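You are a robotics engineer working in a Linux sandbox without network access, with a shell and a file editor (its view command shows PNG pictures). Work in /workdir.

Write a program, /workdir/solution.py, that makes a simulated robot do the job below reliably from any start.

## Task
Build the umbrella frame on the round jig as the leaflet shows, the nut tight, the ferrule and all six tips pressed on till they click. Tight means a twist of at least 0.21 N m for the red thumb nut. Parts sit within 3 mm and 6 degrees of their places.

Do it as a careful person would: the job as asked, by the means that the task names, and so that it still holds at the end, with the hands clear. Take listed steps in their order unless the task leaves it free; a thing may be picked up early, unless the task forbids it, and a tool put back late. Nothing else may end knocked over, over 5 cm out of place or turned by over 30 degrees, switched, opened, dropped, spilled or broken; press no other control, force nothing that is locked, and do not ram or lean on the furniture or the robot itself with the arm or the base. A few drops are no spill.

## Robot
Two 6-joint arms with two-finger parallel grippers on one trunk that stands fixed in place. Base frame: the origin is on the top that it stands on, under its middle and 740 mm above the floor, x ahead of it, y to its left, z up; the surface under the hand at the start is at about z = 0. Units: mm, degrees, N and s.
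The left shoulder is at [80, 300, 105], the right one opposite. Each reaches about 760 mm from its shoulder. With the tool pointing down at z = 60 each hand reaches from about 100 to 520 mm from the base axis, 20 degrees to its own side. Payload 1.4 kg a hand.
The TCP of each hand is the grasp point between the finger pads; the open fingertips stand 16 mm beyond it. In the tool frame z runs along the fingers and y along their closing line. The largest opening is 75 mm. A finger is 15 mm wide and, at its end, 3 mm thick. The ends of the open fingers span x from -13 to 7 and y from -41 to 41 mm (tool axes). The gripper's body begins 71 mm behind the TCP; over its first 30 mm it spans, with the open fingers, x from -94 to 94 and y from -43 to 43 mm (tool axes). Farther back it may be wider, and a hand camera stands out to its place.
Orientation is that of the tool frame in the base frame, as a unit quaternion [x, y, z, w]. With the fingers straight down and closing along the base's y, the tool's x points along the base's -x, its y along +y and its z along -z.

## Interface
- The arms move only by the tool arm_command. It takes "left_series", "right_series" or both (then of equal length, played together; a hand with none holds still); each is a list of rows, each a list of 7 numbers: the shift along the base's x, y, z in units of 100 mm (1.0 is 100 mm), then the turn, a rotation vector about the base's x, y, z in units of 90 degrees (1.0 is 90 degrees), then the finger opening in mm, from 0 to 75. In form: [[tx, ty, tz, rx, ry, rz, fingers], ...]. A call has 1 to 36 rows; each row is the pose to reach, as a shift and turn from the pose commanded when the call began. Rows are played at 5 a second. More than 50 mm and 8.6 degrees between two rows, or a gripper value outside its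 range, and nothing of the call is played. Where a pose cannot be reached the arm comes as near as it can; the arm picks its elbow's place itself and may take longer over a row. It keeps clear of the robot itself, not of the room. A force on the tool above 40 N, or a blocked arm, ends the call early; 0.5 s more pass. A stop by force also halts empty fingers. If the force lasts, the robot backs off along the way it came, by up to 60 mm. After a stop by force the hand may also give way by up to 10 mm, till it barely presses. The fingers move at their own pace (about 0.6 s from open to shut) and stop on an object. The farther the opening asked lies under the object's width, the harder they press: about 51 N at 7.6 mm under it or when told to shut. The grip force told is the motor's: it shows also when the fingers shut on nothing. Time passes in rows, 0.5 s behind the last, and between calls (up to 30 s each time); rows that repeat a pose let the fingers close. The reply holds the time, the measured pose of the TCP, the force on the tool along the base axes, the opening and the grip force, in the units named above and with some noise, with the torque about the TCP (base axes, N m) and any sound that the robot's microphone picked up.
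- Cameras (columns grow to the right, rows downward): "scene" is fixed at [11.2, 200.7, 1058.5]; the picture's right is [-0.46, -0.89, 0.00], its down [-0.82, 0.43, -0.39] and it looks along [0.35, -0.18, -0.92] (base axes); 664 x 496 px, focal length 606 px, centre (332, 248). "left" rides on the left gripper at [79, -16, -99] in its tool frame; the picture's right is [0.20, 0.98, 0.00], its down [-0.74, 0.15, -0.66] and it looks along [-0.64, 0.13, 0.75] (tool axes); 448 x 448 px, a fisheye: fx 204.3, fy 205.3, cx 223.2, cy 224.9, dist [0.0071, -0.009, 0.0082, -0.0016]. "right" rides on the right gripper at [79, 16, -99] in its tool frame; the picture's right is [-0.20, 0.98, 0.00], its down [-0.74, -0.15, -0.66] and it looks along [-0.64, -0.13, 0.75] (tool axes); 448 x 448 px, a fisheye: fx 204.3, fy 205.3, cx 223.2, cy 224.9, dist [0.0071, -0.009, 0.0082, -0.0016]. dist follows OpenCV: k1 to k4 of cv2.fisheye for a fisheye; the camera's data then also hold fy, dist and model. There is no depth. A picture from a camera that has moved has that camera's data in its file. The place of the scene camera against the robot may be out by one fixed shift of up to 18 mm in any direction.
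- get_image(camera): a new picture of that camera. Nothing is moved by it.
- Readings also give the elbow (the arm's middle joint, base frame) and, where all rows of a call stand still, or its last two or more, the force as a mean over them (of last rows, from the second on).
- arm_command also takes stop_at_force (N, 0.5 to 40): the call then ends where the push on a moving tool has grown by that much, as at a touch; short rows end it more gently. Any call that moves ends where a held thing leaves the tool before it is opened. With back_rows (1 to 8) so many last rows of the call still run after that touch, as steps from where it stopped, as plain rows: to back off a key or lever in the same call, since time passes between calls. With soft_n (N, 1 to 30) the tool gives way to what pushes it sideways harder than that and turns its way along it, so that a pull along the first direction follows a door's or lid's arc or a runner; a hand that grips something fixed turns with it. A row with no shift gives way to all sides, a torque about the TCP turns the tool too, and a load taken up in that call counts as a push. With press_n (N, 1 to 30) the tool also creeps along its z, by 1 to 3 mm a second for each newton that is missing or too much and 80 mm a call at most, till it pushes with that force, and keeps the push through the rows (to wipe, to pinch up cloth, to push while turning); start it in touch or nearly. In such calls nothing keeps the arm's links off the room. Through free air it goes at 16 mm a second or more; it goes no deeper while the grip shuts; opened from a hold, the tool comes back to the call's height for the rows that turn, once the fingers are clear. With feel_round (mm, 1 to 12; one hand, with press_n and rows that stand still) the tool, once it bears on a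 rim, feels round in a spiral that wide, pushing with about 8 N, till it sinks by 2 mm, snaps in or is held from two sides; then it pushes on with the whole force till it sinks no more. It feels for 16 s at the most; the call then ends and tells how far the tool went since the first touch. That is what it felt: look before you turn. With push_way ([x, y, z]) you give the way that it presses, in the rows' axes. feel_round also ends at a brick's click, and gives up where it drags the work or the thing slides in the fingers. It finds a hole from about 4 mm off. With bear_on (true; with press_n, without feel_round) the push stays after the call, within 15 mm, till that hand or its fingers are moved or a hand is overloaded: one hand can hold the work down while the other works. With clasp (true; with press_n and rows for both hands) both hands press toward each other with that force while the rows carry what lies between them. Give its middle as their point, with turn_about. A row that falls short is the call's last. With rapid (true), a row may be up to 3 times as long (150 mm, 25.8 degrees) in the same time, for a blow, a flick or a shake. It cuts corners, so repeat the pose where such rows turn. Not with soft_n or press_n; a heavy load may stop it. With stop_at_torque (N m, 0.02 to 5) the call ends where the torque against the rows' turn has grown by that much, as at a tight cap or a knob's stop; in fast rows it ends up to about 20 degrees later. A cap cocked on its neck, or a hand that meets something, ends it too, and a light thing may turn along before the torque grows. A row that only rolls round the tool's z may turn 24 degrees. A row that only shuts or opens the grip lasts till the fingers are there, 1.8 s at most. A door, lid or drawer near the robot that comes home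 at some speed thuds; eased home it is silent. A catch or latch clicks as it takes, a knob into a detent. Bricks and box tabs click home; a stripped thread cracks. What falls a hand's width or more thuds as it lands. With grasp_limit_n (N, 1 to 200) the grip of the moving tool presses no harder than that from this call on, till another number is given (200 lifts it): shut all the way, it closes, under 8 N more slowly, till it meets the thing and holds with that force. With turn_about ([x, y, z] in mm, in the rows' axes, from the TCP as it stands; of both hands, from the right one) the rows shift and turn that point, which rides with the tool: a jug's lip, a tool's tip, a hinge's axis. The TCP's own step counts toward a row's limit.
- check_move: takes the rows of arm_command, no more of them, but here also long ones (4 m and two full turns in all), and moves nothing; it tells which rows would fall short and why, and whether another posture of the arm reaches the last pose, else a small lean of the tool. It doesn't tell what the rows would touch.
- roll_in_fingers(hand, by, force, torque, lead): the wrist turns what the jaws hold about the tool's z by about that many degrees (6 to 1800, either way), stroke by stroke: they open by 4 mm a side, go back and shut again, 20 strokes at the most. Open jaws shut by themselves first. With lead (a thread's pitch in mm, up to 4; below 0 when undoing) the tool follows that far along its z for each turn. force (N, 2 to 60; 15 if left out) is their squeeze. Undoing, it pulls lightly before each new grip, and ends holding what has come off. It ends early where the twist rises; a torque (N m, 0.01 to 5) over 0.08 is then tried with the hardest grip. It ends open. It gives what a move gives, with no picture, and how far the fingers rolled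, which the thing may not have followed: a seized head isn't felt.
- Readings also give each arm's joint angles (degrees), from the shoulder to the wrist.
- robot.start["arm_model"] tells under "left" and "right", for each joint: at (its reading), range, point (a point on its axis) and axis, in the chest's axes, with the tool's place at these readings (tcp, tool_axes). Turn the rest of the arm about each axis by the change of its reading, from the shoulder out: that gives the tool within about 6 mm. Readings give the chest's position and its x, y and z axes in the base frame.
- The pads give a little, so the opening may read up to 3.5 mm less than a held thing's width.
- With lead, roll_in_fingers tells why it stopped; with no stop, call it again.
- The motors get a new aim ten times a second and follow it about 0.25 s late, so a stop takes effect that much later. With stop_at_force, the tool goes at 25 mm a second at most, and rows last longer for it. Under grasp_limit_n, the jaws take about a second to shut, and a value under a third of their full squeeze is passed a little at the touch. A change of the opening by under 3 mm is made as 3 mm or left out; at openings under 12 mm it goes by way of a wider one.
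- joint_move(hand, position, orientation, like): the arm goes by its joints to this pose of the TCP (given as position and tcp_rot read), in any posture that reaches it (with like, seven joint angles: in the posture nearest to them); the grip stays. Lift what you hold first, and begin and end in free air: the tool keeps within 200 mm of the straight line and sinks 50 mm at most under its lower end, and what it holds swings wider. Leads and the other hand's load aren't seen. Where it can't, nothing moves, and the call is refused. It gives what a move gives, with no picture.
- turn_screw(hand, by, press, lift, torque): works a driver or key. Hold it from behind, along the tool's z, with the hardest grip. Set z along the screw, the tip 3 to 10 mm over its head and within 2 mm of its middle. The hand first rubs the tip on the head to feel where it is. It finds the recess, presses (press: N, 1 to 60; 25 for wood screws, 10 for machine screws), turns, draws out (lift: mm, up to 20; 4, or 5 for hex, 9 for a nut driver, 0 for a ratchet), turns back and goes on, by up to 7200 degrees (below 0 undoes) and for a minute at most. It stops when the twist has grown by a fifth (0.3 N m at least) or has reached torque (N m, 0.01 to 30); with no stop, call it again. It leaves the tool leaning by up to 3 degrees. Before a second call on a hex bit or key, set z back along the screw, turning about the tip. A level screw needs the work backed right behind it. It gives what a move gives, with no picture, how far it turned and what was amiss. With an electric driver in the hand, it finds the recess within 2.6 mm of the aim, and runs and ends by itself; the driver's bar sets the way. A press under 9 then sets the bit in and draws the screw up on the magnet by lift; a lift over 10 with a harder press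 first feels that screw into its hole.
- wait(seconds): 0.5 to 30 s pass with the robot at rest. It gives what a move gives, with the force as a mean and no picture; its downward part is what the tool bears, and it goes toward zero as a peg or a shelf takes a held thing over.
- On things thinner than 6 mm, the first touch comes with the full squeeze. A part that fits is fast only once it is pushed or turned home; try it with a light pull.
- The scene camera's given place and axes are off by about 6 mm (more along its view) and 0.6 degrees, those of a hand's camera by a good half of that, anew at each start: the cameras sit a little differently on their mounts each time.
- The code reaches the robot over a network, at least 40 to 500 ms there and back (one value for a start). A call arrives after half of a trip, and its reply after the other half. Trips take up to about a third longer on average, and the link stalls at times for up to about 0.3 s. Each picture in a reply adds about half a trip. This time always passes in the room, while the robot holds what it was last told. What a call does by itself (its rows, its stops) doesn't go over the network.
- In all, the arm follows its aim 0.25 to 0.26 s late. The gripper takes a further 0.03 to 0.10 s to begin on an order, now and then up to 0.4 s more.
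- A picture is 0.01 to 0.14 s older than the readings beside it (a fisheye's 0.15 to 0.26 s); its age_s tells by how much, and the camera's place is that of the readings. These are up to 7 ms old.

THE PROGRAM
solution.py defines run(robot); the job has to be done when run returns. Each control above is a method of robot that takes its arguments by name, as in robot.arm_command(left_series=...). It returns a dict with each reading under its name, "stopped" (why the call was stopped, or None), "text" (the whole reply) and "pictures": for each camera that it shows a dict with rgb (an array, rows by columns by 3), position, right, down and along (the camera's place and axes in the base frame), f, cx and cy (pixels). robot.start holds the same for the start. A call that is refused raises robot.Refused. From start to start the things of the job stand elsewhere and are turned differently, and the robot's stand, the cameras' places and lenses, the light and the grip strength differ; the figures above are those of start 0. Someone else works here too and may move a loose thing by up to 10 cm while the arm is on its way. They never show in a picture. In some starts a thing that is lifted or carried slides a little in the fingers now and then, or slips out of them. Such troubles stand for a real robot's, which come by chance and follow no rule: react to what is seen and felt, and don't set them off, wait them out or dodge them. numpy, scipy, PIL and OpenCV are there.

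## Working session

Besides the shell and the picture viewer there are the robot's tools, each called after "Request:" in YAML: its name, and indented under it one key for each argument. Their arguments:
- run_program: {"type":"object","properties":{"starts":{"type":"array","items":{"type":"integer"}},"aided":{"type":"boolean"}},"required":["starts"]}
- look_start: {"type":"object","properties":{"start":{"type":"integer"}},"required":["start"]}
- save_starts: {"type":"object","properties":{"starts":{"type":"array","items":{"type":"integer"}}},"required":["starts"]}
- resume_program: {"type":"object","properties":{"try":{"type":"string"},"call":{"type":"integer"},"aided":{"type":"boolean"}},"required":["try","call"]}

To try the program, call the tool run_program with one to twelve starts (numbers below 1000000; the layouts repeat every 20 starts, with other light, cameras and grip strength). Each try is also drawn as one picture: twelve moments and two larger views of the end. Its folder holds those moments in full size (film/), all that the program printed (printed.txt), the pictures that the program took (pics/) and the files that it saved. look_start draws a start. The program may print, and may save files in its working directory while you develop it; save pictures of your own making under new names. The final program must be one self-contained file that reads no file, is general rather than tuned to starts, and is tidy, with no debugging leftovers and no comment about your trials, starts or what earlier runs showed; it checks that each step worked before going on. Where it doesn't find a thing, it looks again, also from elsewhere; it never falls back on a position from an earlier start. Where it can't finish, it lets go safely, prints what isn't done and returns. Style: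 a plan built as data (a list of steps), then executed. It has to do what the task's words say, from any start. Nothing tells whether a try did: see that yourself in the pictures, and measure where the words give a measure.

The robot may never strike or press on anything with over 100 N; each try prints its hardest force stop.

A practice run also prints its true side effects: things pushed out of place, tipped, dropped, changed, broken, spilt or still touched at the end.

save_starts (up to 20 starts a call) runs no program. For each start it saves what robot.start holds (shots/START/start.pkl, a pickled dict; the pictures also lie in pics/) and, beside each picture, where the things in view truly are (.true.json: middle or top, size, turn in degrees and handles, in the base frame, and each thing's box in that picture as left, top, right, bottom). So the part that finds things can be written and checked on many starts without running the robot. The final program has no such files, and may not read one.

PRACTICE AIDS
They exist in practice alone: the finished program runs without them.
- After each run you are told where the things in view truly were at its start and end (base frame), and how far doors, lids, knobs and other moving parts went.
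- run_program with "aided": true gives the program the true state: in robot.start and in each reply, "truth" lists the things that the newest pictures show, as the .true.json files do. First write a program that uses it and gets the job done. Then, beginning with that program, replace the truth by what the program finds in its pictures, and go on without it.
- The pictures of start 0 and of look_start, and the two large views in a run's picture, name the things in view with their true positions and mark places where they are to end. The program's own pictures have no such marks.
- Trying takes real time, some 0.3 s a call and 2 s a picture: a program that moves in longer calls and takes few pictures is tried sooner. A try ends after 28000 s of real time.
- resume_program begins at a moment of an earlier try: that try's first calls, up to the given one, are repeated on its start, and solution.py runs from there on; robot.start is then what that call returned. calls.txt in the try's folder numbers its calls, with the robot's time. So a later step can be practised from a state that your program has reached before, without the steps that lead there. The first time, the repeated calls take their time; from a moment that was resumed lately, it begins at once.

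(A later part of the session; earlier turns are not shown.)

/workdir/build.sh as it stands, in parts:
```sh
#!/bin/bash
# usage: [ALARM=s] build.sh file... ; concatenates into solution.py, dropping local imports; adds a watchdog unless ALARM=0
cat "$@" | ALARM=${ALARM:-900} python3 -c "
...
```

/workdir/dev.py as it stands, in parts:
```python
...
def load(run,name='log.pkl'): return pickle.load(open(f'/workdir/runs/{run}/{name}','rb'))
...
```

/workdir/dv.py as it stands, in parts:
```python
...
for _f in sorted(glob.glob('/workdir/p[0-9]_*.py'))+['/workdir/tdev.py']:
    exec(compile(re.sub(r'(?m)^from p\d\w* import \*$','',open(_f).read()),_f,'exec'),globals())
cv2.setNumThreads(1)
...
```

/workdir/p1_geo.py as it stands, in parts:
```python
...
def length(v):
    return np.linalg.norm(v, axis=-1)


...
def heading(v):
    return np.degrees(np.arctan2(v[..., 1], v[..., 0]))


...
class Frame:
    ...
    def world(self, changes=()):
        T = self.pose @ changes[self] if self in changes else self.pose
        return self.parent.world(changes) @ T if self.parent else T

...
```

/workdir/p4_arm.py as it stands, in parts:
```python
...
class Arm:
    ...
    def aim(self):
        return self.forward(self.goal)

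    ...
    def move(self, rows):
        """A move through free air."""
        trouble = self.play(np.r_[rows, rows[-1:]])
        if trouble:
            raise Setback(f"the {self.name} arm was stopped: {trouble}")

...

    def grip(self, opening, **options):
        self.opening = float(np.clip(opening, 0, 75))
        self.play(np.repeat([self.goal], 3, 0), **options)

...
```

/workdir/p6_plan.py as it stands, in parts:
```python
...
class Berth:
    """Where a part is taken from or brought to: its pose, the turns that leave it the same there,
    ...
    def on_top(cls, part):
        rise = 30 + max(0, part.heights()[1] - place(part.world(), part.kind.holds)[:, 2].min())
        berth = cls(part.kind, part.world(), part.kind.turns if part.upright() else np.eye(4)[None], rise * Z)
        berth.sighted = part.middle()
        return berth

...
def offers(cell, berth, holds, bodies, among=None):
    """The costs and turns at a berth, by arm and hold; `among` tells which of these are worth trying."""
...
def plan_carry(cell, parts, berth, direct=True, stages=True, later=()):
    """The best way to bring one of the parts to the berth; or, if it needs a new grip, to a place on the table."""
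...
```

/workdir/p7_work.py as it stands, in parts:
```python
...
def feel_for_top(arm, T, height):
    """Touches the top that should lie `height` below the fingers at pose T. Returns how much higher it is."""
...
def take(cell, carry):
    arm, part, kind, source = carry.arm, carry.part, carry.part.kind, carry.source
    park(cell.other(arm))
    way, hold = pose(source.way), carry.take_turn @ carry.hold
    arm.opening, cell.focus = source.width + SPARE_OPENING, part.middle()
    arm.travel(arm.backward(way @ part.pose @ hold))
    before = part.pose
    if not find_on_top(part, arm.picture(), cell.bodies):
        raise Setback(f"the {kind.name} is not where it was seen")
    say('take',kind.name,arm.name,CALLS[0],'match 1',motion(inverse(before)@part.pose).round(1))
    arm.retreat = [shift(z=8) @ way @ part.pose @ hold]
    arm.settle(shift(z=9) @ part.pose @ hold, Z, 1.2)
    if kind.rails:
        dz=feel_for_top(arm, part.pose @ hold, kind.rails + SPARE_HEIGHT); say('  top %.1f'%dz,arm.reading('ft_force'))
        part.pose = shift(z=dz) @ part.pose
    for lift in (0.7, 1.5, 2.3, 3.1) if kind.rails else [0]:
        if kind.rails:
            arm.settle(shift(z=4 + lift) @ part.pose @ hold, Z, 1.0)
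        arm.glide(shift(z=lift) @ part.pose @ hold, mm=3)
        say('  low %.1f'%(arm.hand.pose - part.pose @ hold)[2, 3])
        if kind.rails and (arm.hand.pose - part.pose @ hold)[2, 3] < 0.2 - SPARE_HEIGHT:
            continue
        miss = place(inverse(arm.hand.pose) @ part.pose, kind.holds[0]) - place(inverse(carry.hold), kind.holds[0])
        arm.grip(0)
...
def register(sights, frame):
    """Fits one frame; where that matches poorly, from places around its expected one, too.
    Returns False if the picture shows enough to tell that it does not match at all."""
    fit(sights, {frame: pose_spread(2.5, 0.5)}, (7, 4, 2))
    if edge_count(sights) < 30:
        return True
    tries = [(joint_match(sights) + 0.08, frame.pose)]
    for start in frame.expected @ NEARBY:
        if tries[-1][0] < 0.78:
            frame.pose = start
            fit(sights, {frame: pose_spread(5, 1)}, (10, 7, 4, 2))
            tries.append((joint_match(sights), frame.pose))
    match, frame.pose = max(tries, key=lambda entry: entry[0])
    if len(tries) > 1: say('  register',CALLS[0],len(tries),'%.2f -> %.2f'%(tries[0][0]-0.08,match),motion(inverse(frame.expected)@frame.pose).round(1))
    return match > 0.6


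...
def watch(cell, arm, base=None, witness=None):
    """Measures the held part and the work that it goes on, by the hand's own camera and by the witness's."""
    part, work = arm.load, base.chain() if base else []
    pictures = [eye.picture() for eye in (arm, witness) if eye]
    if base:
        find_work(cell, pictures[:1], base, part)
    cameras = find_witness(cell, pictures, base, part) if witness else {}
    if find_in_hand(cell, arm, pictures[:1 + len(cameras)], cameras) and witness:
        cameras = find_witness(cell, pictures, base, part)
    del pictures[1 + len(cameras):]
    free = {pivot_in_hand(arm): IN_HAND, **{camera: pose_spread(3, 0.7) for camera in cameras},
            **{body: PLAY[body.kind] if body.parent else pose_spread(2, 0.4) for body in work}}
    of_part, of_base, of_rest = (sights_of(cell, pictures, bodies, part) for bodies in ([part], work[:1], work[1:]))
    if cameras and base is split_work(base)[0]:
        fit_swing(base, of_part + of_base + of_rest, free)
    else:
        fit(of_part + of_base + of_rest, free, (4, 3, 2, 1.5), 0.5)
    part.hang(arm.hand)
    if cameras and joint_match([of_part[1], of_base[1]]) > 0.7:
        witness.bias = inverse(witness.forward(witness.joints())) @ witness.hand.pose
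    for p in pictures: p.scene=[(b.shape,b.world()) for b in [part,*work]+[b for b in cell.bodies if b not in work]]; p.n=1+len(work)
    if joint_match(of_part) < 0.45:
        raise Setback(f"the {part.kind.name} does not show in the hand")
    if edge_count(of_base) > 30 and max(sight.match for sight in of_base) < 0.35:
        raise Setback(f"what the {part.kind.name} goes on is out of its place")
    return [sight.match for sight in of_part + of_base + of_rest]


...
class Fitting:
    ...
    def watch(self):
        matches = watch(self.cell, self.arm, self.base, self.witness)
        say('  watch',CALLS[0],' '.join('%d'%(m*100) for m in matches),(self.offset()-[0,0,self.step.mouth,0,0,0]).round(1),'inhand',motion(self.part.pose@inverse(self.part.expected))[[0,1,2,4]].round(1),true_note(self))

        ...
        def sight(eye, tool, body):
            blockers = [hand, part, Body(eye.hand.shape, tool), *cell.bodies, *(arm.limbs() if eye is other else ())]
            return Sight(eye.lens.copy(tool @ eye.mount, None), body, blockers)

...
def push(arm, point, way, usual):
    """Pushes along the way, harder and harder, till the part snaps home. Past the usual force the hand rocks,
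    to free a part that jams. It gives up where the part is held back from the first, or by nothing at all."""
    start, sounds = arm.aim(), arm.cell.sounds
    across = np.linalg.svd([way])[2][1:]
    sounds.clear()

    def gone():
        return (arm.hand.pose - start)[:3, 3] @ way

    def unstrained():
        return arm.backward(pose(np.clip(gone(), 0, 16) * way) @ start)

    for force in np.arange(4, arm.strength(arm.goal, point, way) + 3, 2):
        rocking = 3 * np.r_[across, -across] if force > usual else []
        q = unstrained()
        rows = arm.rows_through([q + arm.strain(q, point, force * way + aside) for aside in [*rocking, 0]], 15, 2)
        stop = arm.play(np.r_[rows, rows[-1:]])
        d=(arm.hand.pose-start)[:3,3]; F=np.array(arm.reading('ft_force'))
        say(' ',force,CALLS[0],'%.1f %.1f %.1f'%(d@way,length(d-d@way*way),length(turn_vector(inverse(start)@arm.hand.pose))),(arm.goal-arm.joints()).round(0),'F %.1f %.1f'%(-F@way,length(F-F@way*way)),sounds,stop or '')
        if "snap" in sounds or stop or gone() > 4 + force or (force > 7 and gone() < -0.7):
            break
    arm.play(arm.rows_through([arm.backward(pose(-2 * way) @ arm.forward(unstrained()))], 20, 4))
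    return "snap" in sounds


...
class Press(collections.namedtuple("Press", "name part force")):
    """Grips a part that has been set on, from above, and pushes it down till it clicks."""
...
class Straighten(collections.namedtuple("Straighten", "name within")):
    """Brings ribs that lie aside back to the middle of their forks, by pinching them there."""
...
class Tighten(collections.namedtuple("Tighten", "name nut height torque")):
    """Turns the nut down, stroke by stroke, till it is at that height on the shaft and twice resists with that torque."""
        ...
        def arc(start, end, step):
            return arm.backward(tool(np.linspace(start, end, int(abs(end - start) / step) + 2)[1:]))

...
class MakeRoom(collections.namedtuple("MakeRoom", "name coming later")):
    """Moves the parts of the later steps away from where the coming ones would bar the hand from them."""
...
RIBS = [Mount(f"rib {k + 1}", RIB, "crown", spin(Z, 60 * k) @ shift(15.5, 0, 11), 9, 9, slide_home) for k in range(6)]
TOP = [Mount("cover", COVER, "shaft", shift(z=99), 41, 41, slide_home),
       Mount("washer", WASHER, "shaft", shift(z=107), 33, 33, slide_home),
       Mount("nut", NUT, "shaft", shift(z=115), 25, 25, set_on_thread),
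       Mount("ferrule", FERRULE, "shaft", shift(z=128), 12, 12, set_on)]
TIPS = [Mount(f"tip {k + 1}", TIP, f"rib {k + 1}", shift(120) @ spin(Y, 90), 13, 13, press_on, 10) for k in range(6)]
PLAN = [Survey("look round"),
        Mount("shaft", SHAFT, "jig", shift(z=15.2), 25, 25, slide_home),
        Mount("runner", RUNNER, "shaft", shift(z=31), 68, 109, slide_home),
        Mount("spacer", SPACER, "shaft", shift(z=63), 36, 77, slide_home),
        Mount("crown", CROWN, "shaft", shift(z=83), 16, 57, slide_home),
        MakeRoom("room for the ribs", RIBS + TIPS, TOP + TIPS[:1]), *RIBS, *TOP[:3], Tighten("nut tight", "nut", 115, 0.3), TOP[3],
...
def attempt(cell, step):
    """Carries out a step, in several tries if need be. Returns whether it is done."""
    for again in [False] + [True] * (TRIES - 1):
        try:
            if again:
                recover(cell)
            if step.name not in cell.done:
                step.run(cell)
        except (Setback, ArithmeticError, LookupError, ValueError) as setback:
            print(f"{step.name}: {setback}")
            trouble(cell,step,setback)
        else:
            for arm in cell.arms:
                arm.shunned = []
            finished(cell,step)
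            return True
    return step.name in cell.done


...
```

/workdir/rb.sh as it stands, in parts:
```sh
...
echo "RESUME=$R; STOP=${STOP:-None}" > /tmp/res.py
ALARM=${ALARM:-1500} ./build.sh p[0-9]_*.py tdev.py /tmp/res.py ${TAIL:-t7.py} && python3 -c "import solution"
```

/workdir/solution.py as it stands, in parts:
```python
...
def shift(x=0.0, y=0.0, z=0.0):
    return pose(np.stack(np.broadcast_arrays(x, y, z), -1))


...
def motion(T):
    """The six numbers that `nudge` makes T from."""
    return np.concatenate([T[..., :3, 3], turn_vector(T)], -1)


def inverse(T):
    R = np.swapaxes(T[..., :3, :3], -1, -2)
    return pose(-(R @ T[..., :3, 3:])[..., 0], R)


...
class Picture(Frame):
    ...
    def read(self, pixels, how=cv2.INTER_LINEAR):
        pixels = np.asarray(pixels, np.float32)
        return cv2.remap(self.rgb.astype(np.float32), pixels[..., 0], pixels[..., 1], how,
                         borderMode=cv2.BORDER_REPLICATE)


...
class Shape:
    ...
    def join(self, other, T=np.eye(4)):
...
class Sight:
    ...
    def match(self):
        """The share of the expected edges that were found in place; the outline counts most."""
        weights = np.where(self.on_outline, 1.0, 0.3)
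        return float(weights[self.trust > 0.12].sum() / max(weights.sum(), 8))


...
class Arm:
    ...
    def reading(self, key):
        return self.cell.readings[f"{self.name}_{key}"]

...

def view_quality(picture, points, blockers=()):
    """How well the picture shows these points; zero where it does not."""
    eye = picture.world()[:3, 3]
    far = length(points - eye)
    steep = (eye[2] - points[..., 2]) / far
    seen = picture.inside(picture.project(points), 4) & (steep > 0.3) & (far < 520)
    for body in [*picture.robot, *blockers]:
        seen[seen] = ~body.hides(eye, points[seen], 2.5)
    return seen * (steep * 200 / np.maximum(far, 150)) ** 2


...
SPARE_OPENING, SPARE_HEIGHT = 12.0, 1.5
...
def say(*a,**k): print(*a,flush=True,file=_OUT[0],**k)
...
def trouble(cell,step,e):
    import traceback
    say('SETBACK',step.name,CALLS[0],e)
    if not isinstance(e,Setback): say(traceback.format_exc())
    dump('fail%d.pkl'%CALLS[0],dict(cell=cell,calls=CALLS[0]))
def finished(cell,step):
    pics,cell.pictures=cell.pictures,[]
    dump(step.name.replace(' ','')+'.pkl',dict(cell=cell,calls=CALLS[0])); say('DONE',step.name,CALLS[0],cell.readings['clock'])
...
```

View /workdir/v/a.png

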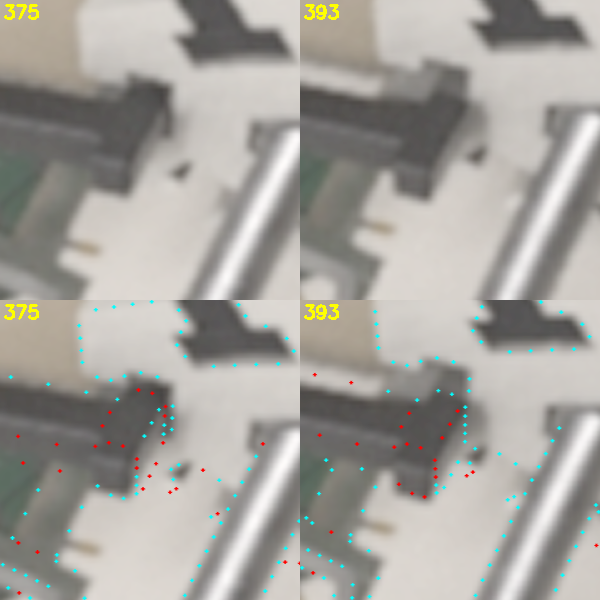

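```bash
cd /workdir; cat p1_geo.py p2_fit.py
```

```text
import collections
import copy
import functools
import itertools
import re

import cv2
import numpy as np
from scipy.optimize import least_squares
from scipy.spatial import ConvexHull
from scipy.spatial.transform import Rotation

X, Y, Z = np.eye(3)


class Setback(Exception):
    """Something did not go as planned; the step may be tried again."""


# ---------------------------------------------------------------- poses (mm, degrees, 4 x 4 matrices)

def length(v):
    return np.linalg.norm(v, axis=-1)


def unit(v):
    v = np.asarray(v, float)
    return v / np.maximum(length(v), 1e-12)[..., None]


def wrap(angle, period=360.0):
    return (angle + period / 2) % period - period / 2


def heading(v):
    return np.degrees(np.arctan2(v[..., 1], v[..., 0]))


def angle_between(a, b):
    return np.degrees(np.arccos(np.clip((unit(a) * unit(b)).sum(-1), -1, 1)))


def pose(position=(0, 0, 0), rotation=np.eye(3)):
    position = np.asarray(position, float)
    T = np.zeros(max(position.shape[:-1], rotation.shape[:-2]) + (4, 4))
    T[..., :3, :3], T[..., :3, 3], T[..., 3, 3] = rotation, position, 1
    return T


def shift(x=0.0, y=0.0, z=0.0):
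    return pose(np.stack(np.broadcast_arrays(x, y, z), -1))


def spin(axis, degrees):
    """Turns about X, Y or Z."""
    k, a = int(axis.argmax()), np.radians(degrees)
    i, j = (k + 1) % 3, (k + 2) % 3
    T = np.zeros(np.shape(a) + (4, 4))
    T[..., k, k] = T[..., 3, 3] = 1
    T[..., i, i] = T[..., j, j] = np.cos(a)
    T[..., j, i], T[..., i, j] = np.sin(a), -np.sin(a)
    return T


def nudge(x):
    """The motion by three shifts and a rotation vector."""
    return pose(x[:3], cv2.Rodrigues(np.radians(np.asarray(x[3:], float)))[0])


def turn_vector(T):
    return Rotation.from_matrix(T[..., :3, :3]).as_rotvec(degrees=True)


def motion(T):
    """The six numbers that `nudge` makes T from."""
    return np.concatenate([T[..., :3, 3], turn_vector(T)], -1)


def inverse(T):
    R = np.swapaxes(T[..., :3, :3], -1, -2)
    return pose(-(R @ T[..., :3, 3:])[..., 0], R)


def place(T, points):
    points = np.asarray(points, float)
    origin = T[:3, 3] if T.ndim == 2 else T[..., None, :3, 3]
    return points @ np.swapaxes(T[..., :3, :3], -1, -2) + origin


def blend(a, b, shares):
    """Poses on the straight way from a to b."""
    step = motion(inverse(a) @ b)
    return np.array([a @ nudge(step * share) for share in shares])


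def combine(*factors):
    """All products of one pose from each list."""
    return functools.reduce(lambda a, b: (a.reshape(-1, 1, 4, 4) @ b.reshape(-1, 4, 4)).reshape(-1, 4, 4), factors)


class Frame:
    """A pose, in the base frame or in a parent frame; measurements start from the `expected` one."""

    def __init__(self, pose, parent=None):
        self.pose, self.expected, self.parent = pose, pose, parent

    def chain(self):
        return [self] + (self.parent.chain() if self.parent else [])

    def world(self, changes=()):
        T = self.pose @ changes[self] if self in changes else self.pose
        return self.parent.world(changes) @ T if self.parent else T

    def hang(self, parent):
        """Gives the frame another parent without moving it."""
        T = self.world()
        self.pose, self.parent = inverse(parent.world()) @ T if parent else T, parent


# ---------------------------------------------------------------- pictures

def camera_pose(data):
    u, _, v = np.linalg.svd(np.array([data["right"], data["down"], data["along"]], float).T)
    return pose(data["position"], u @ v)


class Picture(Frame):
    """A picture with its lens; `hand` is the hand that carried the camera, as it stood then."""

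    def __init__(self, data, pose, hand=None):
        super().__init__(pose, hand)
        self.rgb = np.asarray(data["rgb"])
        self.focal = np.array([data["f"], data.get("fy", data["f"])], float)
        self.centre = np.array([data["cx"], data["cy"]], float)
        self.dist = data.get("dist")

    def copy(self, pose, parent):
        twin = copy.copy(self)
        twin.pose, twin.parent = pose, parent
        return twin

    def _bend(self, angle):
        a, k = angle * angle, self.dist
        return 1 + a * (k[0] + a * (k[1] + a * (k[2] + a * k[3])))

    def pixels(self, points):
        """Pixels of points in the camera's frame."""
        if self.dist is None:
            return points[..., :2] / np.maximum(points[..., 2:], 1e-3) * self.focal + self.centre
        r = np.hypot(points[..., 0], points[..., 1]) + 1e-9
        angle = np.minimum(np.arctan2(r, points[..., 2]), 1.5)
        return points[..., :2] * (angle * self._bend(angle) / r)[..., None] * self.focal + self.centre

    def project(self, points):
        return self.pixels(place(inverse(self.world()), points))

    def inside(self, pixels, border=3.0):
        rows, columns = self.rgb.shape[:2]
        if self.dist is not None:
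            return length(pixels - [columns / 2, rows / 2]) < columns / 2 - 2 - border
        return (abs(pixels - [columns / 2, rows / 2]) < [columns / 2 - border, rows / 2 - border]).all(-1)

    def read(self, pixels, how=cv2.INTER_LINEAR):
        pixels = np.asarray(pixels, np.float32)
        return cv2.remap(self.rgb.astype(np.float32), pixels[..., 0], pixels[..., 1], how,
                         borderMode=cv2.BORDER_REPLICATE)


# ---------------------------------------------------------------- shapes

def polygon(sides, across, z):
    """Corners of a regular polygon, `across` wide over its flats, with a flat facing along x."""
    a = (np.arange(sides) + 0.5) * 2 * np.pi / sides
    r = across / 2 / np.cos(np.pi / sides)
    return np.c_[r * np.cos(a), r * np.sin(a), np.full(sides, float(z))]


def corners(xs, ys, zs):
    return np.array(list(itertools.product(xs, ys, zs)), float)


def rectangle(x0, x1, half_width, z):
    return np.array([(x0, -half_width, z), (x1, -half_width, z), (x1, half_width, z), (x0, half_width, z)], float)


class Shape:
    """A rigid body: samples of its sharp edges, the round sides that make its outline,
    and the convex solids that hide and obstruct other things."""

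    def __init__(self):
        self.edges = np.zeros((0, 4, 3))
        self.sides = []
        self.solids = []
        self.points = np.zeros((0, 3))

    def _add(self, point, tangent, normal_a, normal_b):
        rows = np.stack(np.broadcast_arrays(point, tangent, normal_a, normal_b), 1)
        self.edges = np.concatenate([self.edges, rows])
        return self

    def line(self, a, b, normal_a, normal_b, count):
        """A straight edge between two faces."""
        a, b = np.asarray(a, float), np.asarray(b, float)
        along = ((np.arange(count) + 1) / (count + 1))[:, None]
        return self._add(a + (b - a) * along, unit(b - a), unit(normal_a), unit(normal_b))

    def outline(self, points, up, counts, closed=True):
        """The edges of a flat face; the corners run anticlockwise about `up`, round a hole clockwise."""
        ends = list(zip(points, np.roll(points, -1, 0)))[:None if closed else -1]
        for (a, b), count in zip(ends, np.resize(counts, len(ends))):
            self.line(a, b, up, np.cross(b - a, up), count)
        return self

    def solid(self, points):
        points = np.asarray(points, float)
        planes = ConvexHull(points).equations
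        planes = planes[np.unique(planes.round(4), axis=0, return_index=True)[1]]
        middle = (points.max(0) + points.min(0)) / 2
        self.solids.append((planes, middle, length(points - middle).max()))
        self.points = np.concatenate([self.points, points])
        return self

    def rod(self, a, b, radius):
        across = np.linalg.svd(np.subtract([b], a))[2][1:]
        ring = polygon(8, 2 * radius, 0)[:, :2] @ across
        return self.solid(np.r_[ring + a, ring + b])

    def prism(self, base, height, counts, upright=2, ends=(-1, 1)):
        top = base + height * Z
        if 1 in ends:
            self.outline(top, Z, counts)
        if -1 in ends:
            self.outline(np.roll(base[::-1], 1, 0), -Z, np.resize(counts, len(base))[::-1])
        for before, here, after in zip(np.roll(base, 1, 0), base, np.roll(base, -1, 0)):
            self.line(here, here + height * Z, np.cross(here - before, Z), np.cross(after - here, Z), upright)
        return self.solid(np.r_[base, top])

    def lathe(self, profile, spacing=3.0):
        """A round body. The (radius, z) corners run outward along the bottom, up and in again."""
        profile = np.asarray(profile, float)
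        run = unit(np.roll(profile, -1, 0) - profile)
        normals = np.c_[run[:, 1], -run[:, 0]]
        for i, ((r0, z0), (r1, z1)) in enumerate(zip(profile, np.roll(profile, -1, 0))):
            before, after = normals[i - 1], normals[i]
            if r0 > 0 and run[i - 1] @ after > 0:
                count = 4 * max(3, int(1.57 * r0 / spacing + 0.37))
                out = polygon(count, 2 * np.cos(np.pi / count), 0)
                self._add(r0 * out + z0 * Z, np.cross(Z, out), before[0] * out + before[1] * Z,
                          after[0] * out + after[1] * Z)
            if z1 > z0:
                self.sides.append((np.eye(4), r0, z0, r1, z1, max(1, int((z1 - z0) / spacing + 0.37))))
                sides = 12 if r0 < 10 else 20 if r0 < 40 else 48
                across = 2 * np.cos(np.pi / sides)
                self.solid(np.r_[polygon(sides, r0 * across, z0), polygon(sides, r1 * across, z1)])
        return self

    def tube(self, radius, z0, z1, bore=0.0, spacing=3.0):
        return self.lathe([(bore, z0), (radius, z0), (radius, z1), (bore, z1)], spacing)

    def join(self, other, T=np.eye(4)):
        R = T[:3, :3]
        edges = other.edges @ R.T
        edges[:, 0] += T[:3, 3]
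        self.edges = np.concatenate([self.edges, edges])
        self.points = np.concatenate([self.points, place(T, other.points)])
        self.sides += [(T @ frame, *rest) for frame, *rest in other.sides]
        for planes, middle, radius in other.solids:
            normals = planes[:, :3] @ R.T
            self.solids.append((np.c_[normals, planes[:, 3] - normals @ T[:3, 3]], place(T, middle), radius))
        return self

    def bounds(self):
        points = self.points if self.solids else self.edges[:, 0]
        return points.min(0), points.max(0)

    def corners(self):
        """The corner points of each solid."""
        return [self.points[(self.points @ planes[:, :3].T + planes[:, 3]).max(1) < 0.01] for planes, *_ in self.solids]

    def bevelled(self):
        """The solids with further planes that touch their edges, for truer distances."""
        ways = np.array([unit(way) for way in itertools.product((-1, 0, 1), repeat=3) if 1 <= way.count(0) <= 2])
        return [(np.r_[planes, np.c_[ways, -(points @ ways.T).max(0)]], middle, radius)
                for (planes, middle, radius), points in zip(self.solids, self.corners)]

    def samples(self, eye):
        """Edge points, their tangents, their outward normals (zero off the outline) and whether
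        they show to an eye that is given in the shape's frame."""
        point, tangent, a, b = self.edges.transpose(1, 0, 2)
        view = unit(eye - point)
        fa, fb = (a * view).sum(1), (b * view).sum(1)
        on_outline = np.minimum(fa, fb) < 0.02
        shows = (np.maximum(fa, fb) > 0.1) & (on_outline | ((a * b).sum(1) < 0.6))
        out = [(point, tangent, (a + b) * on_outline[:, None], shows)]
        for frame, r0, z0, r1, z1, count in self.sides:
            e = (eye - frame[:3, 3]) @ frame[:3, :3]
            slope = (r1 - r0) / (z1 - z0)
            cosine = (r0 + slope * (e[2] - z0)) / (np.hypot(e[0], e[1]) + 1e-9)
            s = np.tile((np.arange(count) + 0.5) / count, 2)[:, None]
            a = np.arctan2(e[1], e[0]) + np.repeat([-1, 1], count) * np.arccos(min(max(cosine, -1), 1))
            radial = np.stack([np.cos(a), np.sin(a), 0 * a], 1) @ frame[:3, :3].T
            points = frame[:3, 3] + radial * (r0 + (r1 - r0) * s) + (z0 + (z1 - z0) * s) * frame[:3, 2]
            out.append((points, radial * slope + frame[:3, 2], radial, np.full(2 * count, abs(cosine) < 0.9)))
        return [np.concatenate(column) for column in zip(*out)]

    def hides(self, eye, points, grow=-0.25):
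        """Which points lie behind one of the solids, all in the shape's frame."""
        hidden = np.zeros(len(points), bool)
        reach = length(points - eye)
        rays = (points - eye) / reach[:, None]
        for planes, middle, radius in self.solids:
            along = rays @ (middle - eye)
            near = np.flatnonzero((((middle - eye) ** 2).sum() - along ** 2 < (radius + 2 * abs(grow)) ** 2)
                                  & (along - radius < reach) & ~hidden)
            if len(near):
                start = planes[:, :3] @ eye + planes[:, 3] - grow
                rate = rays[near] @ planes[:, :3].T
                crossing = -start / np.where(abs(rate) < 1e-9, 1e-9, rate)
                enter = np.where(rate < 0, crossing, 0).max(1)
                leave = np.where(rate >= 0, crossing, np.inf).min(1)
                hidden[near] = enter < np.minimum(leave, reach[near] - 0.3)
        return hidden

    def distance(self, points, radii, limit):
        """How far balls in the shape's frame are from its solids, up to `limit`."""
        gaps = np.full(len(points), float(limit))
        low, high = self.bounds
        index = np.flatnonzero(np.maximum(low - points, points - high).max(1) < radii + limit)
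        points, radii = points[index], radii[index]
        for planes, middle, radius in self.bevelled if len(index) else ():
            near = ((points - middle) ** 2).sum(1) < (radii + radius + limit) ** 2
            gap = (points[near] @ planes[:, :3].T + planes[:, 3]).max(1) - radii[near]
            gaps[index[near]] = np.minimum(gaps[index[near]], gap)
        return gaps


class Body(Frame):
    """A shape at a pose."""

    def __init__(self, shape, pose, parent=None):
        super().__init__(pose, parent)
        self.shape = shape

    def middle(self):
        return place(self.world(), np.mean(self.shape.bounds, 0))

    @property
    def radius(self):
        return length(np.subtract(*self.shape.bounds)) / 2

    def hides(self, eye, points, grow=1.0):
        back = inverse(self.world())
        return self.shape.hides(place(back, eye), place(back, points), grow)
from p1_geo import *


# ---------------------------------------------------------------- fitting shapes to pictures

class Sight:
    """The edges of one body in one picture; `blockers` are the bodies that may hide it."""

    STEP, GAMMA = 0.5, 1.8

    def __init__(self, picture, body, blockers=(), weight=1.0):
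        self.picture, self.body, self.weight = picture, body, weight
        eye = picture.world()[:3, 3]
        line = body.middle() - eye
        self.blockers = []
        for blocker in blockers:
            off = blocker.middle() - eye
            share = np.clip(off @ line / (line @ line), 0, 1)
            if blocker is not body and length(off - share * line) < blocker.radius + body.radius + 5:
                self.blockers.append(blocker)
        self.frames = set(picture.chain()) ^ set(body.chain())

    def locate(self, changes):
        return inverse(self.picture.world(changes)) @ self.body.world(changes)

    def select(self, changes):
        """Picks the edge samples that should show, with their pixels and the directions across them."""
        T, picture, shape = self.locate(changes), self.picture, self.body.shape
        eye = inverse(T)[:3, 3]
        points, tangents, outward, shows = shape.samples(eye)
        index = np.flatnonzero(shows & picture.inside(picture.pixels(place(T, points))))
        index = index[~shape.hides(eye, points[index])]
        for blocker in self.blockers:
            to_blocker = inverse(blocker.world(changes)) @ self.body.world(changes)
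            index = index[~blocker.shape.hides(place(to_blocker, eye), place(to_blocker, points[index]), 0.6)]
        self.index, self.points = index, points[index]
        self.pixels = picture.pixels(place(T, self.points))
        run = picture.pixels(place(T, self.points + 0.1 * tangents[index])) - self.pixels
        away = picture.pixels(place(T, self.points + 0.1 * outward[index])) - self.pixels
        self.normals = unit(run[:, ::-1] * [1, -1])
        self.normals[(away * self.normals).sum(1) < 0] *= -1
        self.on_outline = outward[index].any(1)
        return len(index)

    def search(self, changes, reach):
        """Finds the three likeliest edges across each sample, within `reach` pixels."""
        if not self.select(changes):
            self.found = self.strength = np.zeros((0, 3))
            return
        steps = np.arange(-reach - 1.5, reach + 1.6, self.STEP)
        line = self.pixels[:, None] + steps[:, None] * self.normals[:, None]
        beside = self.normals[:, None, ::-1] * [1, -1]
        strips = self.picture.read(np.concatenate([line - beside, line, line + beside]), cv2.INTER_CUBIC)
        profile = np.maximum(strips.reshape(3, *line.shape[:2], 3).mean(0), 0)
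        light = profile ** self.GAMMA
        slope = (light[:, 4:] + light[:, 3:-1] - light[:, 1:-3] - light[:, :-4]) / 3
        level = profile[:, 3:-3].mean(2)
        slope = np.sqrt((slope ** 2).sum(2) + 3 * ((slope - slope.mean(2, keepdims=True)) ** 2).sum(2))
        before, here, after = slope[:, :-2], slope[:, 1:-1], slope[:, 2:]
        strength = np.where((here >= before) & (here > after), here, 0)
        strength /= self.GAMMA * (level + 3) ** (self.GAMMA - 1) * (level + 40)
        offset = steps[3:-3] + self.STEP * 0.5 * (before - after) / np.minimum(before - 2 * here + after, -1e-6)
        best = np.argsort(-strength, 1)[:, :3]
        self.found = np.take_along_axis(offset, best, 1)
        strength = np.take_along_axis(strength, best, 1)
        self.strength = np.clip((strength - 0.035) / 0.1, 0, 1) * np.sqrt(strength / (strength[:, :1] + 1e-9))

    def offsets(self, changes):
        moved = self.picture.pixels(place(self.locate(changes), self.points)) - self.pixels
        return (moved * self.normals).sum(1)

    def information(self):
        """How sharply the edges that should show pin the body down, along its own axes."""
        self.select({})
        slopes = np.array([self.offsets({self.body: pose(0.1 * axis)}) for axis in (X, Y, Z)]) / 0.1
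        return slopes @ slopes.T

    def misses(self, offsets, scale):
        """Distance of each sample from its likeliest edge, and the trust in that edge."""
        miss = offsets[:, None] - self.found
        trust = self.strength / (1 + (miss / scale) ** 2) ** 2
        best = trust.argmax(1)[:, None]
        self.miss = np.take_along_axis(miss, best, 1)[:, 0]
        self.trust = np.take_along_axis(trust, best, 1)[:, 0]
        return self.miss, self.trust * self.weight

    @property
    def match(self):
        """The share of the expected edges that were found in place; the outline counts most."""
        weights = np.where(self.on_outline, 1.0, 0.3)
        return float(weights[self.trust > 0.12].sum() / max(weights.sum(), 8))


def fit(sights, free, reaches=(6, 3, 2), noise=1.0):
    """Moves the frames in `free`, each known within six spreads or a covariance, till the sights'
    edges lie on those of the pictures. Returns the frames' new covariances."""
    frames = list(free)
    blocks = [slice(6 * i, 6 * i + 6) for i in range(len(frames))]
    prior = np.zeros((6 * len(frames),) * 2)
    for frame, block in zip(frames, blocks):
        spread = np.asarray(free[frame], float)
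        prior[block, block] = np.linalg.inv(spread) if spread.ndim == 2 else np.diag(np.maximum(spread, 1e-3) ** -2)
    x = np.zeros(len(prior))
    changes = {frame: np.eye(4) for frame in frames}
    for reach in reaches:
        slopes, x0 = [], x
        for sight in sights:
            sight.search(changes, reach)
            slopes.append(np.zeros((len(sight.points), len(x))))
            for frame, block in zip(frames, blocks):
                for k in range(6) if frame in sight.frames else ():
                    changed = {**changes, frame: nudge(x[block] + 0.01 * np.eye(6)[k])}
                    slopes[-1][:, block.start + k] = sight.offsets(changed) / 0.01
        for scale in np.geomspace(reach * 0.7, max(reach * 0.25, 0.7), 5):
            hessian, gradient = prior, prior @ x
            for sight, slope in zip(sights, slopes):
                miss, trust = sight.misses(slope @ (x - x0), scale)
                weighted = slope.T * trust / max(noise, scale) ** 2
                hessian, gradient = hessian + weighted @ slope, gradient + weighted @ miss
            x = x - np.linalg.solve(hessian, gradient)
        changes = {frame: nudge(x[block]) for frame, block in zip(frames, blocks)}
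    for sight in sights:
        sight.misses(sight.offsets(changes), 0.8)
    for frame in frames:
        frame.pose = frame.pose @ changes[frame]
    covariance = np.linalg.inv(hessian)
    return {frame: covariance[block, block] for frame, block in zip(frames, blocks)}
```

```bash
cd /workdir; cat > final.py <<'EOF'
"""Builds the final solution.py from the modules, without the development lines."""
import re,glob,ast,collections
HEAD='''"""Builds the umbrella frame on the round jig.

The arms are first calibrated on the jig by their cameras. Parts are found by their colours and measured by fitting
the edges of their shapes to the pictures. While one hand mounts a part, the other hand's camera watches from aside.
PLAN, near the end, lists the steps; each one checks its own result and is tried again after a setback.
"""
'''
out=[]
for f in sorted(glob.glob('p[0-9]_*.py')):
    for l in open(f):
        s=l.strip()
        if re.match(r'from p\d\w* import',l): continue
        if s.startswith(('say(','trouble(cell','finished(cell')) or s.endswith('#dev'): continue
        out.append(l)
text=HEAD+re.sub(r'\n{4,}','\n\n\n',''.join(out))
assert 'say(' not in text and '#dev' not in text
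tree=ast.parse(text)
words=collections.Counter(re.findall(r'[A-Za-z_]\w*',text))
print('used once:',[n.name for n in ast.walk(tree) if isinstance(n,(ast.FunctionDef,ast.ClassDef)) and words[n.name]<2]+[n.id for n in ast.walk(tree) if isinstance(n,ast.Name) and isinstance(n.ctx,ast.Store) and words[n.id]<2]+[n.attr for n in ast.walk(tree) if isinstance(n,ast.Attribute) and isinstance(n.ctx,ast.Store) and words[n.attr]<2])
for fn in ast.walk(tree):
    if isinstance(fn,ast.FunctionDef):
        st={n.id for n in ast.walk(fn) if isinstance(n,ast.Name) and isinstance(n.ctx,ast.Store)}|{a.arg for a in fn.args.args}
        ld={n.id for n in ast.walk(fn) if isinstance(n,ast.Name) and isinstance(n.ctx,ast.Load)}
        if st-ld-{'_','self'}: print('unused in',fn.name,st-ld-{'_'})
print('lines',text.count('\n'),'longest',max(map(len,text.splitlines())),'over 130:',sum(len(l)>130 for l in text.splitlines()))
open('solution.py','w').write(text)
EOF
python3 - <<'EOF'
import re
s=open('p7_work.py').read()
def rep(a,b):
    global s
    assert s.count(a)==1,(a,s.count(a)); s=s.replace(a,b)
rep("    before = part.pose\n    if not find_on_top","    before = part.pose #dev\n    if not find_on_top")
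rep("""        dz=feel_for_top(arm, part.pose @ hold, kind.rails + SPARE_HEIGHT); say('  top %.1f'%dz,arm.reading('ft_force'))
        part.pose = shift(z=dz) @ part.pose
""","""        part.pose = shift(z=feel_for_top(arm, part.pose @ hold, kind.rails + SPARE_HEIGHT)) @ part.pose
""")
rep("motion(inverse(frame.expected)@frame.pose).round(1))\n    return match","motion(inverse(frame.expected)@frame.pose).round(1)) #dev\n    return match")
rep("p.n=1+len(work)\n","p.n=1+len(work) #dev\n")
rep("    return [sight.match for sight in of_part + of_base + of_rest]\n","    cell.matches = [sight.match for sight in of_part + of_base + of_rest] #dev\n")
rep("        matches = watch(self.cell,","        watch(self.cell,")
rep("for m in matches)","for m in self.cell.matches)")
rep("F=np.array(arm.reading('ft_force'))\n","F=np.array(arm.reading('ft_force')) #dev\n")
open('p7_work.py','w').write(s)
EOF
python3 final.py; python3 -c "import solution"; awk 'length>125' solution.py | wc -l;  awk 'length>130' solution.py; grep -n "weight\b" solution.py | head -20; grep -n "#" solution.py | grep -v "# ------"
```

```text
used once: []
lines 2371 longest 138 over 130: 4
9
    return (offers(cell, Berth.on_top(part), holds, [body for body in [*cell.bodies, *later] if body is not part])[0] + costs).min()
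            arm.move(arc(first - (first + 20 - heading((inverse(nut.world()) @ arm.aim() @ inverse(hold))[:, 0])) % 360 + 20, first, 7.5))
                    carry = plan_carry(cell, [part], berth, direct=False, later=[b for b in coming if b is not bases.get(step.name)])
        MakeRoom("room for the ribs", RIBS + TIPS, TOP + TIPS[:1]), *RIBS, *TOP[:3], Tighten("nut tight", "nut", 115, 0.3), TOP[3],
372:    def __init__(self, picture, body, blockers=(), weight=1.0):
373:        self.picture, self.body, self.weight = picture, body, weight
446:        return self.miss, self.trust * self.weight
701:    """What the true joint angles differ from their readings by: offsets, sag and play under the hand's weight."""
703:    weight = frames[-1] @ [-40, 0, -95, 1]
704:    lever = np.stack([(np.cross((weight - frame[..., 3])[..., :3], -Z) * (frame[..., :3, :3] @ axis)).sum(-1)
1116:    """A map of a colour on a level plane: the sums over the pictures of its share times weight, and of the weight."""
1120:        weight = view_quality(picture, coarse, blockers).repeat(3, 0).repeat(3, 1)[:len(points), :points.shape[1]] ** 2
1122:        pixels[weight > 0] = picture.project(points[weight > 0])
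1123:        total += weight * cv2.remap(tinted(picture, colour), pixels[..., 0], pixels[..., 1], cv2.INTER_LINEAR)
1124:        weights += weight
656:STIFFNESS = np.array([80, 80, 80, 10, 10, 10]) * 1000 * np.radians(1)  # N mm per degree
1075:# Lowest and highest brightness, redness and blueness against the table (logarithms), and the softness of these bounds.
2251:            gap = 0  # It has slipped out, and may have fallen into its seat.
```

```bash
cd /workdir; mkdir -p old/e; cp p[0-9]_*.py old/e/; grep -n "Sight(" p[3-7]_*.py | grep -c weight; grep -n "Picture(" p[1-7]_*.py; grep -n "grip(" p[4-7]_*.py | grep "=" | head; python3 - <<'EOF'
def edit(f,*pairs):
    s=open(f).read()
    for a,b in pairs:
        assert s.count(a)==1,(a,s.count(a)); s=s.replace(a,b)
    open(f,'w').write(s)
edit('p2_fit.py',("blockers=(), weight=1.0):\n        self.picture, self.body, self.weight = picture, body, weight","blockers=()):\n        self.picture, self.body = picture, body"),
 ("return self.miss, self.trust * self.weight","return self.miss, self.trust"),
 ("        self.index, self.points = index, points[index]\n","        self.points = points[index]\n"))
edit('p1_geo.py',('''        if self.dist is None:
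            return points[..., :2] / np.maximum(points[..., 2:], 1e-3) * self.focal + self.centre
''',''),('''        if self.dist is not None:
            return length(pixels - [columns / 2, rows / 2]) < columns / 2 - 2 - border
        return (abs(pixels - [columns / 2, rows / 2]) < [columns / 2 - border, rows / 2 - border]).all(-1)
''','''        return length(pixels - [columns / 2, rows / 2]) < columns / 2 - 2 - border
'''),('data.get("fy", data["f"])','data["fy"]'),('data.get("dist")','data["dist"]'),('"""A picture with its lens;','"""A picture with its fisheye lens;'))
edit('p4_arm.py',("def grip(self, opening, **options):","def grip(self, opening):"),("3, 0), **options)","3, 0))"))
edit('p6_plan.py',("""    return (offers(cell, Berth.on_top(part), holds, [body for body in [*cell.bodies, *later] if body is not part])[0] + costs).min()
""","""    bodies = [body for body in [*cell.bodies, *later] if body is not part]
    return (offers(cell, Berth.on_top(part), holds, bodies)[0] + costs).min()
"""))
edit('p7_work.py',("""            arm.move(arc(first - (first + 20 - heading((inverse(nut.world()) @ arm.aim() @ inverse(hold))[:, 0])) % 360 + 20, first, 7.5))
""","""            reached = heading((inverse(nut.world()) @ arm.aim() @ inverse(hold))[:, 0])
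            arm.move(arc(first + 20 - (first + 20 - reached) % 360, first, 7.5))
"""),
("""                    carry = plan_carry(cell, [part], berth, direct=False, later=[b for b in coming if b is not bases.get(step.name)])
""","""                    later = [body for body in coming if body is not bases.get(step.name)]
                    carry = plan_carry(cell, [part], berth, direct=False, later=later)
"""),
("""        MakeRoom("room for the ribs", RIBS + TIPS, TOP + TIPS[:1]), *RIBS, *TOP[:3], Tighten("nut tight", "nut", 115, 0.3), TOP[3],
        Press("ferrule home", "ferrule", 22), *TIPS, Straighten("ribs straight", 2.0)]
""","""        MakeRoom("room for the ribs", RIBS + TIPS, TOP + TIPS[:1]),
        *RIBS,
        *TOP[:3],
        Tighten("nut tight", "nut", 115, 0.3),
        TOP[3],
        Press("ferrule home", "ferrule", 22),
        *TIPS,
        Straighten("ribs straight", 2.0)]
"""))
EOF
grep -n "\.index\b" p[1-7]_*.py; python3 -c "
import pickle; d=pickle.load(open('shots/0/start.pkl','rb')); print({k:list(v) for k,v in d['pictures'].items()})"; python3 final.py; python3 -c "import solution"; cp solution.py old/final1.py
```

```text
0
p1_geo.py:127:class Picture(Frame):
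p4_arm.py:93:        self.lens = Picture(cell.readings["pictures"][name], np.eye(4))
p4_arm.py:275:        picture = Picture(data, self.mount, self.hand)
p7_work.py:154:    return (ribs[0], work[work.index(ribs[0]) + 1:]) if ribs else (None, work)
{'scene': ['position', 'right', 'down', 'along', 'f', 'cx', 'cy', 'age_s', 'rgb'], 'right': ['position', 'right', 'down', 'along', 'f', 'cx', 'cy', 'fy', 'dist', 'model', 'age_s', 'rgb'], 'left': ['position', 'right', 'down', 'along', 'f', 'cx', 'cy', 'fy', 'dist', 'model', 'age_s', 'rgb']}
used once: []
lines 2376 longest 128 over 130: 0
```

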